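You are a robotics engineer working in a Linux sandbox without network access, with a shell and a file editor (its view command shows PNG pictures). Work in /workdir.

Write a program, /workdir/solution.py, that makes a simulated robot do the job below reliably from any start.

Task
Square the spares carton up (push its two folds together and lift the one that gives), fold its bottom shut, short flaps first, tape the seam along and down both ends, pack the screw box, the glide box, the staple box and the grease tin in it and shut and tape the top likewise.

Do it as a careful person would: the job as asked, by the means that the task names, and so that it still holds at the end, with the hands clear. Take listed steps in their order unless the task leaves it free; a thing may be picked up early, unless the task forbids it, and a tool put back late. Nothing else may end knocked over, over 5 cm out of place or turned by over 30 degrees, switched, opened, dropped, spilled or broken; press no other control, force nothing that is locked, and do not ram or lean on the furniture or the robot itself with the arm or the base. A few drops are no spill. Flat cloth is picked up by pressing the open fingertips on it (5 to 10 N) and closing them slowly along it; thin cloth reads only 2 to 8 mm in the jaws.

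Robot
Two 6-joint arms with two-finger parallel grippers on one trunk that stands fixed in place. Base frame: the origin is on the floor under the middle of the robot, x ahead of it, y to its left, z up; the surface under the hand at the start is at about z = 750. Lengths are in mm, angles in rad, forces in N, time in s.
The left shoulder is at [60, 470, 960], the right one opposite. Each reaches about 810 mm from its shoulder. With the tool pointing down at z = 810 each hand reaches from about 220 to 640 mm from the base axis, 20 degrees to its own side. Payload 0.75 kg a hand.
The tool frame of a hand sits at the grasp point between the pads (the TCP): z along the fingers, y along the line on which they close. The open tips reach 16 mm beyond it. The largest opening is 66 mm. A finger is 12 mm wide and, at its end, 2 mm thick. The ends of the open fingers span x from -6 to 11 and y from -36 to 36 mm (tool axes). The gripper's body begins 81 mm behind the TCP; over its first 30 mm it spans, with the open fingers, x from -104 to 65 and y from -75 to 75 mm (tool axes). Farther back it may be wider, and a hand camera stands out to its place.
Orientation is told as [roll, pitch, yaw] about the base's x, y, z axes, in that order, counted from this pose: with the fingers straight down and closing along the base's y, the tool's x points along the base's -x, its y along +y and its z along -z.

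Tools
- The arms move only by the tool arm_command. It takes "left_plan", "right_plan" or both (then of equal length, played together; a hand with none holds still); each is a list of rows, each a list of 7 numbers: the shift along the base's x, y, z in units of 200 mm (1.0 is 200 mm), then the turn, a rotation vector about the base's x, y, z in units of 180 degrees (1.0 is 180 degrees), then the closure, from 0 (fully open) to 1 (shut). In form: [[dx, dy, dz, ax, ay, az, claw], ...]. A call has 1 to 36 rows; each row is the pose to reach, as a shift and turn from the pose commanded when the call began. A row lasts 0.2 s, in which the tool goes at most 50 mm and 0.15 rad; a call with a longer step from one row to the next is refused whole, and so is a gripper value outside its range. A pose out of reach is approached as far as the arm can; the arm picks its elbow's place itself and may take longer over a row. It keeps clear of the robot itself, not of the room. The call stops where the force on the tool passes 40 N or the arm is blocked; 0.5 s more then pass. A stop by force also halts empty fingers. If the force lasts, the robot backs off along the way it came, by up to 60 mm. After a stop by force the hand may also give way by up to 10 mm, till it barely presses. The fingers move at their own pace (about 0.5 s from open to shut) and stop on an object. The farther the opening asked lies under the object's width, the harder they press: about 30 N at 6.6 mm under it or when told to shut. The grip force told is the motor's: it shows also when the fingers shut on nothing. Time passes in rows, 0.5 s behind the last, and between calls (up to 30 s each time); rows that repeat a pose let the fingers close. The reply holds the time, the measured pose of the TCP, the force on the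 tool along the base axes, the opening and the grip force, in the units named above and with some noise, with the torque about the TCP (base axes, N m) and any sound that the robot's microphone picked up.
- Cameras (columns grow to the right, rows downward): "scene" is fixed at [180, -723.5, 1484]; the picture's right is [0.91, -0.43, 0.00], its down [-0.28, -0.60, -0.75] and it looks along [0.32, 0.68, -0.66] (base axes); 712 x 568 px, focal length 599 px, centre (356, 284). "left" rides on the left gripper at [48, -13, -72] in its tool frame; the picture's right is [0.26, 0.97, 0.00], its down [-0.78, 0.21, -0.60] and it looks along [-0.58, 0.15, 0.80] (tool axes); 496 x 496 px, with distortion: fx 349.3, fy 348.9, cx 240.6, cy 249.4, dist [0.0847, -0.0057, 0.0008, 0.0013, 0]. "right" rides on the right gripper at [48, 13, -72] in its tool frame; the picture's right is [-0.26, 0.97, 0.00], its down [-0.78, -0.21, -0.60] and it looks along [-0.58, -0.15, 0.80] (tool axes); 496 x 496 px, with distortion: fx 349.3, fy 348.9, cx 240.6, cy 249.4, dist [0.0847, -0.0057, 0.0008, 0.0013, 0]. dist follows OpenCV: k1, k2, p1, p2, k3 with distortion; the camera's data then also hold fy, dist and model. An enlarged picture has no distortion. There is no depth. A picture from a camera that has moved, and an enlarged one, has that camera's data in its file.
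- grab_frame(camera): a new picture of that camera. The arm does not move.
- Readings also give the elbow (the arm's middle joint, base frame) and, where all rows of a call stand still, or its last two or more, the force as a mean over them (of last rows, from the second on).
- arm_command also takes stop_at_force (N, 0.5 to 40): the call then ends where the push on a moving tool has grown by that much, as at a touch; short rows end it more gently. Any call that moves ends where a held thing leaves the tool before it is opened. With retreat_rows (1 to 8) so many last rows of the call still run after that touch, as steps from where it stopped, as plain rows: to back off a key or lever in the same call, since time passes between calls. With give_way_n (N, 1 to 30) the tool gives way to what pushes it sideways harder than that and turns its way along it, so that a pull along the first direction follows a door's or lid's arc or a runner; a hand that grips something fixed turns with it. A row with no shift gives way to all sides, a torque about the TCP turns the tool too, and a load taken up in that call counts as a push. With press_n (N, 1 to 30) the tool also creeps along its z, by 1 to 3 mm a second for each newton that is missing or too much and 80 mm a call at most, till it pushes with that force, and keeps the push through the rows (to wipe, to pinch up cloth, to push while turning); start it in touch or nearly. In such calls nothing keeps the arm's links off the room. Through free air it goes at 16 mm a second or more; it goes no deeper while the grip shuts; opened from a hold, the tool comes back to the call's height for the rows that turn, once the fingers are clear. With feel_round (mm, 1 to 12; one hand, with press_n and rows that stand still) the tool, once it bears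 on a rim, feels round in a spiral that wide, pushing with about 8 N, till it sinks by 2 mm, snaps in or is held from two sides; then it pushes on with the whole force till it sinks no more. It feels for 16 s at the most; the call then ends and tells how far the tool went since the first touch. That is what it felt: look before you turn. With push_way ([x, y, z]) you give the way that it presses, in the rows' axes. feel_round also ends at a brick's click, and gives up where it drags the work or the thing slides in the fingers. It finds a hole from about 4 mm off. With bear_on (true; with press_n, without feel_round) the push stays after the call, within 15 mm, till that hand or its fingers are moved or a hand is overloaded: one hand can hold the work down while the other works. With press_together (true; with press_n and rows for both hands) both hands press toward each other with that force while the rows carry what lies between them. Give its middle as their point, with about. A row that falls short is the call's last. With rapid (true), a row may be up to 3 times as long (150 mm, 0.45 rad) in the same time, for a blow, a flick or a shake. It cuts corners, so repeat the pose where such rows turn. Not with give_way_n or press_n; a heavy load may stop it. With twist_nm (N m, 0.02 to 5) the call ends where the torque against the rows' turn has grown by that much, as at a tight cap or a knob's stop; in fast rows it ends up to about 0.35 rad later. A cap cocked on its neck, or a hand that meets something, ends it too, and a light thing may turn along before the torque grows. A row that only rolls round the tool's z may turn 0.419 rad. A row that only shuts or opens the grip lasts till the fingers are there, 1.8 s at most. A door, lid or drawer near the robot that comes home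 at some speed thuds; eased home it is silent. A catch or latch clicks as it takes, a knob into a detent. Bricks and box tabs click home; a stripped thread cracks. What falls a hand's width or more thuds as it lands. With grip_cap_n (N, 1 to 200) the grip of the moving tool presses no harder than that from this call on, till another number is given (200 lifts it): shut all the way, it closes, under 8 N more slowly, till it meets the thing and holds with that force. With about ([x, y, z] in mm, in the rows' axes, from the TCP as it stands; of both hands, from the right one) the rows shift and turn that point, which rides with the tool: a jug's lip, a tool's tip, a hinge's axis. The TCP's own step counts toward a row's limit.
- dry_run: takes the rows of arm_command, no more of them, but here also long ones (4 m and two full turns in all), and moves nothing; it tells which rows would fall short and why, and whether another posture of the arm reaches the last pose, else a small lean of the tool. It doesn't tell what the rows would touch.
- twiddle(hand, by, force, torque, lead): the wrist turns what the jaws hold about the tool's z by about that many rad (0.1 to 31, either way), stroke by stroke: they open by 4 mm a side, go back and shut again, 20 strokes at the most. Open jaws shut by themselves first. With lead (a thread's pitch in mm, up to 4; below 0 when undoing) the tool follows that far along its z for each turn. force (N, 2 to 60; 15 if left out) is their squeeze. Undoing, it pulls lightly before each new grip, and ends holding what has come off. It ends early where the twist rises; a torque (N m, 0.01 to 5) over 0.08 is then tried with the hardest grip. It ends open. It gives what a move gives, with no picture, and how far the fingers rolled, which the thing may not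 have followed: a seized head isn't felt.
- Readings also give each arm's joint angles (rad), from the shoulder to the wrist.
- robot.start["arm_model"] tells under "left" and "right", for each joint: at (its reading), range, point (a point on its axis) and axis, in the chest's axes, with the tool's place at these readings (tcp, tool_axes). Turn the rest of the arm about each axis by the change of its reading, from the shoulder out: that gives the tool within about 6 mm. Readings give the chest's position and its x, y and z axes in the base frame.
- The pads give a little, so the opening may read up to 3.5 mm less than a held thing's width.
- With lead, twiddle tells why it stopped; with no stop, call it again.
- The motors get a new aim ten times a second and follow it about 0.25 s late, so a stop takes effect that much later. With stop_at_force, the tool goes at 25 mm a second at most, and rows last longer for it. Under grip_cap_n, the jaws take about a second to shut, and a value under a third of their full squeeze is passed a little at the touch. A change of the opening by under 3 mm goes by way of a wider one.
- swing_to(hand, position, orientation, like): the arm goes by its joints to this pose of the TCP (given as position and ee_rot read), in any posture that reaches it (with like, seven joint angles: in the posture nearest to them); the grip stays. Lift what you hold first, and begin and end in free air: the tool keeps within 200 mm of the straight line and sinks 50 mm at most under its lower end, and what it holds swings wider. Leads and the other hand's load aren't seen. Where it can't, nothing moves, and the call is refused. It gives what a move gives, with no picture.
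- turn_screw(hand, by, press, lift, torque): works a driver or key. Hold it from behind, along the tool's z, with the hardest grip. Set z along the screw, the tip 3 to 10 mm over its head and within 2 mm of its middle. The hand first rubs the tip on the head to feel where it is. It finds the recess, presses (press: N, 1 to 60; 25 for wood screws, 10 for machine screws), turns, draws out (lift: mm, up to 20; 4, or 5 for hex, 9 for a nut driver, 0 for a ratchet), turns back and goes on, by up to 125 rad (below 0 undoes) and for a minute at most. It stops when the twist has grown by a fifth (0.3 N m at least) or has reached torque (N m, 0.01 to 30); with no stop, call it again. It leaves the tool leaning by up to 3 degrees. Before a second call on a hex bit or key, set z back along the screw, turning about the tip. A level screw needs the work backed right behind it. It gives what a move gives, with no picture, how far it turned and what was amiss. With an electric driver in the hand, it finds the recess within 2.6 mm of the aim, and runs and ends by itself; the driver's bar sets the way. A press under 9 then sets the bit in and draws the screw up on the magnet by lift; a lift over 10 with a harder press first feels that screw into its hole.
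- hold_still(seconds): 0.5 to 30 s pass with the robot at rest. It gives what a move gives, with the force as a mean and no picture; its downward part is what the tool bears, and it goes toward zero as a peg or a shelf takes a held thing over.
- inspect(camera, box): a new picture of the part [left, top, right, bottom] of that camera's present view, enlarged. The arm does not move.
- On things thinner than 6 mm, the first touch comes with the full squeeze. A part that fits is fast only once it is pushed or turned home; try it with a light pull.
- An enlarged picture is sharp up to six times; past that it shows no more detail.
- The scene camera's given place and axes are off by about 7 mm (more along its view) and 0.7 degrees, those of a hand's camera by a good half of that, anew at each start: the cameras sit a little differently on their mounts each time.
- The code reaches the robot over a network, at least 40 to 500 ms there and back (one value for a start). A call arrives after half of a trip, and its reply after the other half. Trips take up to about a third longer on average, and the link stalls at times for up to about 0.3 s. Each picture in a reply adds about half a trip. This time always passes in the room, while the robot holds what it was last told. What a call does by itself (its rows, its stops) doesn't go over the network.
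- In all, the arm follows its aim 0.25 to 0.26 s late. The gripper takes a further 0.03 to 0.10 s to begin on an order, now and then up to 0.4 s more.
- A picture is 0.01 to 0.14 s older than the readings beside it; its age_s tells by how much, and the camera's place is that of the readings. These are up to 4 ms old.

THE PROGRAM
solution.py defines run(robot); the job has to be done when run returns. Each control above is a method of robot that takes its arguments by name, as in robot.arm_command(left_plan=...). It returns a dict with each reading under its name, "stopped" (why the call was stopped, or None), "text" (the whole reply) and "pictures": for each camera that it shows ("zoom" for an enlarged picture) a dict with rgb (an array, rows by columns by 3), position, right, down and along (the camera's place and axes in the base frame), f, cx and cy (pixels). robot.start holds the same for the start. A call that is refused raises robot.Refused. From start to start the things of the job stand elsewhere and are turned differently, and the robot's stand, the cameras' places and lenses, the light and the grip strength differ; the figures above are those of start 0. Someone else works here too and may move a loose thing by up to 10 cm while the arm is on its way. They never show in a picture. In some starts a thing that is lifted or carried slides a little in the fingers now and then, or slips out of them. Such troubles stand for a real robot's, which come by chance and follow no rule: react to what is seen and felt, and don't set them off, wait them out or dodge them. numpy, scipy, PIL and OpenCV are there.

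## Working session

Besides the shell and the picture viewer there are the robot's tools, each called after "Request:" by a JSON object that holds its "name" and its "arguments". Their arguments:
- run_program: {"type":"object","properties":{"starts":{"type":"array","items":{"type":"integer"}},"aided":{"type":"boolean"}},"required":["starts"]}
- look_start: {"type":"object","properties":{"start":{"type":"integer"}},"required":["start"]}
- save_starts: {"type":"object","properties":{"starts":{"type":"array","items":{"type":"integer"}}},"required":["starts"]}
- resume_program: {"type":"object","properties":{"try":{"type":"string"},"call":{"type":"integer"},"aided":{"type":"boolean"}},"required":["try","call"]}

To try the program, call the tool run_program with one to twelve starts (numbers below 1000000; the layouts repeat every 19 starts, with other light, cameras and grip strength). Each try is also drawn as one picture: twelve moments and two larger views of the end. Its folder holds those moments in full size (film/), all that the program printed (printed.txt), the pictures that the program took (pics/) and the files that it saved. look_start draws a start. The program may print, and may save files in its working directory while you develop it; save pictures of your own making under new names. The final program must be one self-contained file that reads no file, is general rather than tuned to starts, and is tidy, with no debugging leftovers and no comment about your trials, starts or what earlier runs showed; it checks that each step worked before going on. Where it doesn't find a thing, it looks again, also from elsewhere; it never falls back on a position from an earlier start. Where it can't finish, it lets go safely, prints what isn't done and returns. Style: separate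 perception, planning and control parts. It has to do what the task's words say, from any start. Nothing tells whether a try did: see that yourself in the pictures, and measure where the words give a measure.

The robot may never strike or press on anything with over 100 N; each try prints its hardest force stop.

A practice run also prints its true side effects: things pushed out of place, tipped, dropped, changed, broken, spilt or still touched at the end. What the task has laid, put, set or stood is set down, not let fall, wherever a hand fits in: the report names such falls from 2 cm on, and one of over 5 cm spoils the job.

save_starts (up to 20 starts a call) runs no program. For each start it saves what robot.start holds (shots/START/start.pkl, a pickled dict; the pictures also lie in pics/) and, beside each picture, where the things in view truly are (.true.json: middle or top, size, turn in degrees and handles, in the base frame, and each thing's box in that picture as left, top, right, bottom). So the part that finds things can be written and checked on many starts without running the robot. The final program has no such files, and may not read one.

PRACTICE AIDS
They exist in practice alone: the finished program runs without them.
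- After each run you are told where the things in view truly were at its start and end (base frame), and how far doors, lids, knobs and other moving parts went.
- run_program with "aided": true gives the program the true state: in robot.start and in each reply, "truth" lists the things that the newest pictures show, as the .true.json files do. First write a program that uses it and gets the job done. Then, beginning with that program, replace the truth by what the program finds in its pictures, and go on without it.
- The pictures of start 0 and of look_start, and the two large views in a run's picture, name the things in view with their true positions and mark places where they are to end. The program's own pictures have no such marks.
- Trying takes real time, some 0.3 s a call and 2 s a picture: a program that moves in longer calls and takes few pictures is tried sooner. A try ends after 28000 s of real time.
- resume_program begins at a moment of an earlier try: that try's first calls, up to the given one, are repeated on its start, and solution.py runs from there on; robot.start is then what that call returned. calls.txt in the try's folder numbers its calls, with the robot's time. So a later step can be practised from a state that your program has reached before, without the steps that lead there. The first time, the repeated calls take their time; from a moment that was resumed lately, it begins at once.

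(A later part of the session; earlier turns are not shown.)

```bash
cd /workdir; sed -n 185,275p src/f_plan.py; cat src/j_job.py
```

```text
def on_long_flap(box, side, angle, force=0.0):
    """The shut hand where it bends its long flap to this angle; it is swung outward, so that only its tip touches."""
    pose = finger(box, side, (-3, 77 - 57 * sin(angle), 50 + 57 * cos(angle)), 48, swing=-28)
    return pushing(side, pose, force * (box.R @ vec(0, END[side] * cos(angle), -sin(angle))), FINGERTIP)


def gun_grip(slant):
    """The right hand on the gun's handle, in the gun's frame; the fingers slant toward the nose."""
    return Pose((-200, 33, -4), turn(Y, -slant) @ turn(Z, 180) @ TOOL_DOWN)


UPRIGHT = 8  # the hand's slant as it lifts the gun
GUN_HOLD = gun_grip(46.5) + vec(0, -0.5, -9)  # once the gun has sagged against the hand
GUN_POINTS = block((310, 125, 58), (-141.5, 50.5, 0))


def is_firm(hold):
    """Whether the end of the handle still bears on the hand."""
    return hold.p[0] > GUN_HOLD.p[0] - 10 and np.all(np.less(hold.gap(GUN_HOLD), (20, 0.2)))


def felt_hold(hand):
    """How the gun hangs if its nose meets the table with the hand here: the farther it has slid, the higher that is."""
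    share = np.clip((hand.p[2] - TABLE - 140) / 90, 0, 1.4)
    return GUN_HOLD.toward(gun_grip(66) + vec(-35, -0.5, 16), share)


def on_gun(gun):
    """The hand on the lying gun. Near the arm's base it leans away, to keep its camera off that."""
    reach = np.linalg.norm((gun @ GUN_HOLD.p - SHOULDER['right'])[:2])
    return gun @ gun_grip(np.clip((reach - 235) / 2.5, -18, UPRIGHT))


def gun_arc(gun, hold, more=0):
    """The hand's way from the lying gun to where that, held so, rests on its nose alone, or by so many degrees more."""
    slid = np.clip(hold.p - GUN_HOLD.p - 4 * Z, (-40, 0, 0), (40, 0, 24))
    grip, nose = on_gun(gun @ Pose(slid)), gun @ vec(6, 0, -29)
    tilt = math.degrees(math.atan2(hold.R[0, 2], -hold.R[2, 2])) - UPRIGHT + more
    return [Pose(grip.toward(gun @ hold, share).turned(gun.R[:, 1], share * tilt, nose).p, grip.toward(gun @ gun_grip(UPRIGHT), share).R)
            for share in np.linspace(0, 1, 7)]


def gun_to_take(gun, calibration):
    """The gun's frame, turned about the grip as far as it takes to keep the wrist off its stop."""
    def cost(frame):
        roll = calibration.readings('right', on_gun(frame), False)[5]
        return frame.gap(gun)[1] + 10 * max(0, abs(roll) - 2.98)

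    return min((gun.turned(Z, angle, on_gun(gun).p) for angle in range(-14, 15)), key=cost)


class Strip:
    """The way of the gun's roller: up the right end wall, along the seam and down the left end wall.

    A way point holds the roller's place along the seam and over the top, the gun's lean toward the right end,
    and the roller's push along the seam and upward. At each corner the roller eases off and clears the edge."""

    TOP, WALL = 48 + CARD, LENGTH / 2 + CARD + 12
    PLAY = {1: vec(-3.5, -1, 9), -1: vec(12, -6.5, -9)}  # degrees by which the gun turns between the pads, either way

    ABOVE = (20, 110, 0)
    NEAR = [(WALL + 42, 0, 23, 0, 0), (WALL + 25, -30, 23, 0, 0), (WALL + 10, -43, 23, 0, 0)]
    UP = [(WALL, -45, 23, 0, 0), (WALL, -45, 23, -6.5, 0), (WALL, -20, 23, -6.5, 1), (WALL, 2, 23, -4, 1)]
    OVER = [UP[-1], (WALL, 28, 18, -1, 1), (108, 28, 2, -0.5, 0), (90, 18, -4, -0.5, 0)]
    FIRST_HALF = [OVER[-1], (78, 12, -9, -0.5, -9), (24, 12, -9, -0.5, -9)]
    SECOND_HALF = [FIRST_HALF[-1], (-88, 12, -9, -0.5, -9), (-100, 12, -9, -0.5, -6)]
    ROUND = [SECOND_HALF[-1], (-116, 20, -12, 0, 0), (-WALL - 14, 16, -50, 0, 0), (-WALL - 10, -12, -54, 0, 0), (-WALL, -18, -54, 6.5, 0)]
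    DOWN = [ROUND[-1], (-WALL, -36, -54, 6.5, 0), (-WALL, -64, -54, 6.5, 0)]
    CUT = [DOWN[-1], (-WALL, -64, -42, 6, 0), (-WALL, -54, -32, 5, 0)]
    AWAY = [CUT[-1], (-WALL - 30, -50, -30, 0, 0)]

    def __init__(self, box, hold):
        self.box, self.hold, self.lead = box, hold, np.zeros(3)

    def gun(self, a, z, lean):
        """Aimed beyond the seam by as much as the loaded gun hangs toward the hand."""
        nose, back = vec(-sin(lean), 0, -cos(lean)), vec(cos(lean), 0, -sin(lean))
        beyond = np.interp(a, (-self.WALL, -100, 100, self.WALL), (12, 7, 7, 0))
        return self.box @ Pose((a, beyond, self.TOP + z), np.column_stack([nose, back, np.cross(nose, back)]))

    def bearing(self, a, z, lean, push=0.0, lift=0.0):
        """Where the hand is while the roller pushes. The gun is canted so that its handle stays against the hand."""
        gun, force = self.gun(a, z, lean), self.box.R @ vec(push, 0, lift)
        gun = gun.turned(gun.R[:, 1], 1.5, gun.p)
        grip = gun @ self.hold.p
        torque = np.cross(gun.p - grip, force + 2.0 * Z) @ gun.R[:, 2] / 1000
        play = self.PLAY[1 if torque < 0 else -1]
        return gun.turned(gun.R @ play, -np.linalg.norm(play) * math.tanh(abs(torque) / 0.8), grip) @ self.hold

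# ======================================================================================
# The job
# ======================================================================================

class Job:
    """Each step is tried until a fresh look shows it done."""

    TRIES = 6

    def __init__(self, robot):
        self.arms = Arms(robot)
        self.eyes, self.troubles = Eyes(self.arms), (Trouble, robot.Refused, np.linalg.LinAlgError)
        self.carton = self.bench = self.gun = self.gun_home = self.held = None
        self.hoped, self.items, self.packed, self.cover, self.strips = [], {}, [], 0, 0

    def steps(self):
        """For each step: its name, what it takes, and what shows that it is done."""
        placed = (self.place, lambda: self.bench.is_work_place(self.carton.pose))
        folded = (self.in_place(self.fold), lambda: self.carton.flaps[2:].min() > 33)
        taped = (self.in_place(self.tape), lambda: self.cover > (0.9 if self.strips < 2 else 0.5))
        put_back = ('put the tape gun back', self.put_gun_back, self.gun_is_back)
        return [('find the things', self.take_stock, lambda: self.gun and len(self.items) == len(ITEMS)),
                ('square the carton up', self.square_up, lambda: 74 < self.carton.corner < 104),
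                ('stand it bottom up', self.roll, lambda: not self.carton.lying),
                ('place it for folding', *placed),
                ('fold the bottom shut', *folded),
                ('tape the bottom', *taped),
                put_back,
                ('lay it on its side', self.roll, lambda: self.carton.lying),
                ('stand it upright', self.roll, lambda: not self.carton.lying),
                ('place it for packing', *placed),
                ('open its flaps wide', self.in_place(self.splay), lambda: self.carton.flaps[2:].max() < -11),
                *((f'pack the {name}', self.in_place(functools.partial(self.pack, name)), lambda name=name: name in self.packed) for name in STACKS),
                ('fold the top shut', *folded),
                ('tape the top', *taped),
                put_back]

    def in_place(self, work):
        """This work, unless the carton has first to be brought back to where the hands can do it."""
        return lambda count: (work if self.bench.is_work_place(self.carton.pose, 1.6) else self.place)(count)

    def run(self):
        steps = self.steps()
        while steps and self.attempt(*steps[0]):
            steps.pop(0)
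        self.let_go()
        print('Not done: ' + ', '.join(step[0] for step in steps) if steps else 'The carton is packed, shut and taped.')

    def attempt(self, name, work, is_done):
        fresh = True
        for count in itertools.count():
            try:
                if not fresh:
                    self.see_carton()
                done = is_done()
                if done or count >= self.TRIES:
                    return done
                work(count)
                self.see_carton()
                fresh = True
            except self.troubles as trouble:
                print(f'Trouble on try {count + 1} to {name}: {trouble}')
                self.let_go()
                fresh = self.carton is None
                if count >= self.TRIES:
                    return False

    @property
    def height(self):
        """Where the free air begins."""
        return max([STAND_TOP + 60] + [carton.top + 25 for carton in [self.carton, *self.hoped] if carton])

    def obstacles(self, but=None):
        return [*self.bench.behind, self.gun, *(item for name, item in self.items.items() if name != but and name not in self.packed)]

    def let_go(self):
        """Sets down what is held, in its place or at last on the spot, and draws the hands back."""
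        arms = self.arms
        for count in range(5):
            try:
                empty = [side for side in SIDES if not arms.holds(side)]
                backs = [arms.pose(side) @ Pose(-25 * (side in empty) * Z) + (0, -20, 20)[count % 3] * X for side in SIDES]
                arms.move(*([within_reach(side, back + rise * Z, 590) for rise in (8, 30)] for side, back in zip(SIDES, backs)),
                          claw=dict.fromkeys(empty, 0), step=15, grip_cap_n=200)
                for side in set(SIDES) - set(empty):
                    if count == 4:
                        release(arms, side, lower_by_feel(arms, side) + 70 * Z)
                    elif self.held:
                        self.leave_on_stand(side, *self.held)
                    else:
                        self.lay_gun_down(by_feel=count > 0)
                return arms.park(self.height, *SIDES)
            except self.troubles as trouble:
                print(f'Trouble in letting go: {trouble}')

    def see_carton(self):
        self.carton = self.eyes.find([*self.hoped, self.carton], self.height, 430, 52, left=0, right=50)
        self.hoped = []
        self.cover = min(tape_cover(self.carton, self.eyes.pictures)) if self.carton.flaps.min() > 80 else 0

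    def seek(self, shape):
        """Yields the thing wherever a look about the table shows it."""
        for side in SIDES:
            self.arms.park(self.height, OTHER[side])
            yield from self.eyes.look_about([shape], self.height, side, self.bench.places(side), []).values()

    def locate(self, see_at, guesses, shape):
        """Looks at one guess after the other, and at last all over the table."""
        for guess in itertools.chain(guesses, self.seek(shape)):
            with contextlib.suppress(Unseen):
                return see_at(guess)
        raise Unseen(f'the {shape.name} was not found')

    def see_item(self, name):
        return self.locate(self.see_item_at, [self.items[name], in_carton(name, self.carton.pose), on_stand(name, 'right')], on_table(name))

    def see_item_at(self, guess):
        """Looks with the hand that is to take it, while the other one keeps out of its way."""
        side, inside = hand_for(guess, self.carton.pose), is_inside(guess, self.carton.pose)
        self.arms.park(self.height, OTHER[side])
        self.items[guess.name] = self.eyes.find([guess] + inside * [guess.lowered_to(CARTON_FLOOR)], self.height, 270, 68, **{side: 0})
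        return self.items[guess.name]

    def take_stock(self, count):
        """Calibrates the arms, and finds the carton, the items and the gun."""
        arms, eyes = self.arms, self.eyes
        for side in SIDES:
            arms.swing(side, SURVEY[0])
        pictures = eyes.survey(self.height - 20, 0.06 * count * (-1) ** count)
        flat = discover(Carton(0, 0, -90, True, False, 2), pictures)
        if not flat or arms.calibration.doubt > 4:
            raise Trouble('the flat carton was not found')
        for _ in range(2):
            arms.calibration.anchor(flat, pictures)
            flat = refine(flat.opened(2), pictures)
        self.carton, self.bench = flat, Bench(flat.opened(90).pose)
        for side, shapes in (('left', [on_table(name) for name in ITEMS]), ('right', [Gun(0, 0, TABLE, 0, 0)])):
            found = eyes.look_about(shapes, self.height, side, self.bench.places(side), [] if count % 2 else pictures)
            self.gun = found.pop(Gun.name, self.gun)
            self.items.update(found)

    def square_up(self, count):
        folds, corner = Folds(self.carton, self.bench.free_x, self.obstacles()), self.carton.corner
        self.hoped = [self.carton.opened(angle) for angle in (85, 65, 45, 20)]
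        if corner < 12:
            hands = meet_folds(self.arms, STAND_TOP + 40, folds, (0, -1.2, 1.2)[count % 3])
            self.hoped = [self.carton.opened(90).moved(folds.goal).opened(angle) for angle in (85, 65, 45, 20, 2)]
            lift_fold(self.arms, folds, *hands)
        else:
            meet_corners(self.arms, self.height, folds, corner)
        overbend(self.arms, folds, 30 if corner < 12 else min(corner, 74))

    def roll(self, _):
        rolled = self.carton.rolled()
        way = Carrying(self.carton, self.bench.resting_places(rolled.pose.p[2]), self.obstacles(), self.bench.rolling)
        height, self.hoped = self.height, [rolled.moved(way.goal), self.carton.moved(way.goal)]
        carry(self.arms, height, way)

    def place(self, _):
        goal = self.bench.work_place(self.carton.pose.p[2])
        self.hoped = [self.carton.moved(goal)]
        if self.carton.lower_shut or self.carton.flaps[:2].min() > 70:
            slide(self.arms, self.height, self.carton.pose, goal)
        else:
            carry(self.arms, self.height, Carrying(self.carton, [goal], self.obstacles()))

    def splay(self, count):
        self.hoped = [self.carton.with_flaps(0, 0, -19, -19)]
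        splay_long_flaps(self.arms, self.height, self.carton, 40 + 4 * count)

    def fold(self, _):
        """The long flaps follow only once the short ones are seen to be in."""
        packed, long = bool(self.packed), self.carton.flaps[2:]
        shorts_first, self.strips, self.gun_home = long.max() < 15, 0, None
        if shorts_first:
            height, self.hoped = self.height, [self.carton.with_flaps(90, 90, *long)]
            fold_short_flaps(self.arms, height, self.carton.pose, packed)
            self.carton = self.eyes.find(self.hoped, height, 430, 52, **({'right': 30} if packed else {'left': 0, 'right': 30}))
            if min(short_flap_angle(self.carton, side, self.eyes.pictures) for side in SIDES[packed:]) < 74:
                raise Trouble('a short flap has not stayed in')
        self.hoped = [self.carton.with_flaps(70 if packed else 88, 88, 47, 47)]
        fold_long_flaps(self.arms, self.height, self.carton, packed and shorts_first)

    def see_gun(self):
        self.gun = self.locate(lambda guess: self.eyes.find([guess], self.height, 360, 66, right=0), [self.gun], self.gun)
        return gun_to_take(self.gun.frame, self.arms.calibration)

    def fetch_gun(self):
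        self.arms.travel(self.height, right=on_gun(self.see_gun()) + 55 * Z, hold=1)
        frame = gun_to_take(self.eyes.confirm(self.gun, 'right').frame, self.arms.calibration)
        self.held, self.gun_home = None, self.gun_home or frame
        take_gun(self.arms, frame)

    def lay_gun_down(self, by_feel=False):
        """It may have slid in the fingers, so the way down goes by how it is seen or felt to hang."""
        self.arms.travel(self.height, right=self.gun_home @ gun_grip(UPRIGHT) + vec(70, 0, 330), hold=1)
        hold = None if by_feel else self.eyes.hold_on_gun(self.height)
        self.arms.park(self.height, 'left')
        put_gun(self.arms, self.gun_home, hold)

    def gun_is_back(self):
        middles = [frame @ Pose(GUN_POINTS.mean(0)) for frame in (self.see_gun(), self.gun_home)]
        return np.all(np.less(middles[0].gap(middles[1]), (30, 0.25)))

    def put_gun_back(self, _):
        self.fetch_gun()
        self.lay_gun_down()

    def tape(self, _):
        arms, eyes = self.arms, self.eyes
        self.fetch_gun()
        strip = Strip(self.carton.pose, GUN_HOLD)
        arms.travel(self.height, right=strip.hand(*strip.ABOVE), hold=1)
        strip.hold = eyes.hold_on_gun(self.height)
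        if not strip.hold or not is_firm(strip.hold):
            raise Trouble('the tape gun does not sit in the hand as it should')
        self.carton = eyes.find([self.carton], self.height, 400, 52, left=0)
        if self.carton.pose.gap(strip.box)[0] > 8:
            raise Trouble('the carton has been moved')
        arms.travel(self.height, right=strip.hand(*strip.NEAR[0]))
        self.hoped = [self.carton.with_flaps(90, 90, 90, 90)]
        lay_strip(arms, self.height, strip)
        self.strips += 1
        arms.move(arms.pose('left') + 100 * Z, arms.pose('right') + 130 * Z)
        arms.move(arms.command('left') + vec(-30, 130, 70), strip.hand(*strip.ABOVE), claw={'left': 0})
        self.lay_gun_down()

    def take(self, side, item, hold):
        self.arms.park(self.height, OTHER[side])
        self.arms.travel(self.height, **{side: item.pose @ hold + 45 * Z}, hold=1)
        item = self.eyes.confirm(item, side)
        self.held = item.name, hold
        take_item(self.arms, side, item, hold)

    def leave_on_stand(self, side, name, hold):
        hand = on_stand(name, side).pose @ hold
        self.arms.travel(self.height, **{side: hand + 50 * Z})
        self.items[name] = on_stand(name, 'right')
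        set_down(self.arms, side, hand, hand + 30 * Z)
        release(self.arms, side, hand + 60 * Z, hand + vec(100, -250 * END[side], 160))

    def pack(self, name, count):
        """The left hand brings the item to the stand between the arms, and the right one from there into the carton."""
        box = self.carton.pose
        item, goal, slack = self.see_item(name), in_carton(name, box), 1 + count / 4
        if hand_for(item, box) == 'left':
            self.take('left', *pick(item, [self.carton.bulk, *self.obstacles(but=name)]))
            self.leave_on_stand('left', *self.held)
            item = self.see_item(name)
        if hand_for(item, box) == 'right' and not is_at(item, goal, slack):
            self.stow(item.turned_toward(box.yaw if is_inside(item, box) else -90), goal)
        if is_at(self.items[name], goal, slack):
            self.packed.append(name)

    def stow(self, item, goal):
        arms, (slant, room, straight) = self.arms, STACKS[item.name][2:]
        hold = item_grip(item, slant)
        self.take('right', item, hold)
        hand = goal.pose @ hold
        beside = hand + room * goal.pose.R[:, 0]
        above = lifted(beside, self.height, arms.load['right'])
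        arms.travel(self.height, right=above)
        self.items[item.name] = goal
        if set_down(arms, 'right', hand, above.toward(beside, 0.4), beside + (straight + 21) * Z, hand + straight * Z) > 14:
            raise Trouble(f'the {item.name} has caught on something')
        release(arms, 'right', hand + 30 * Z, above)
        self.items[item.name] = self.eyes.confirm(goal, 'right')


def run(robot):
    Job(robot).run()
```

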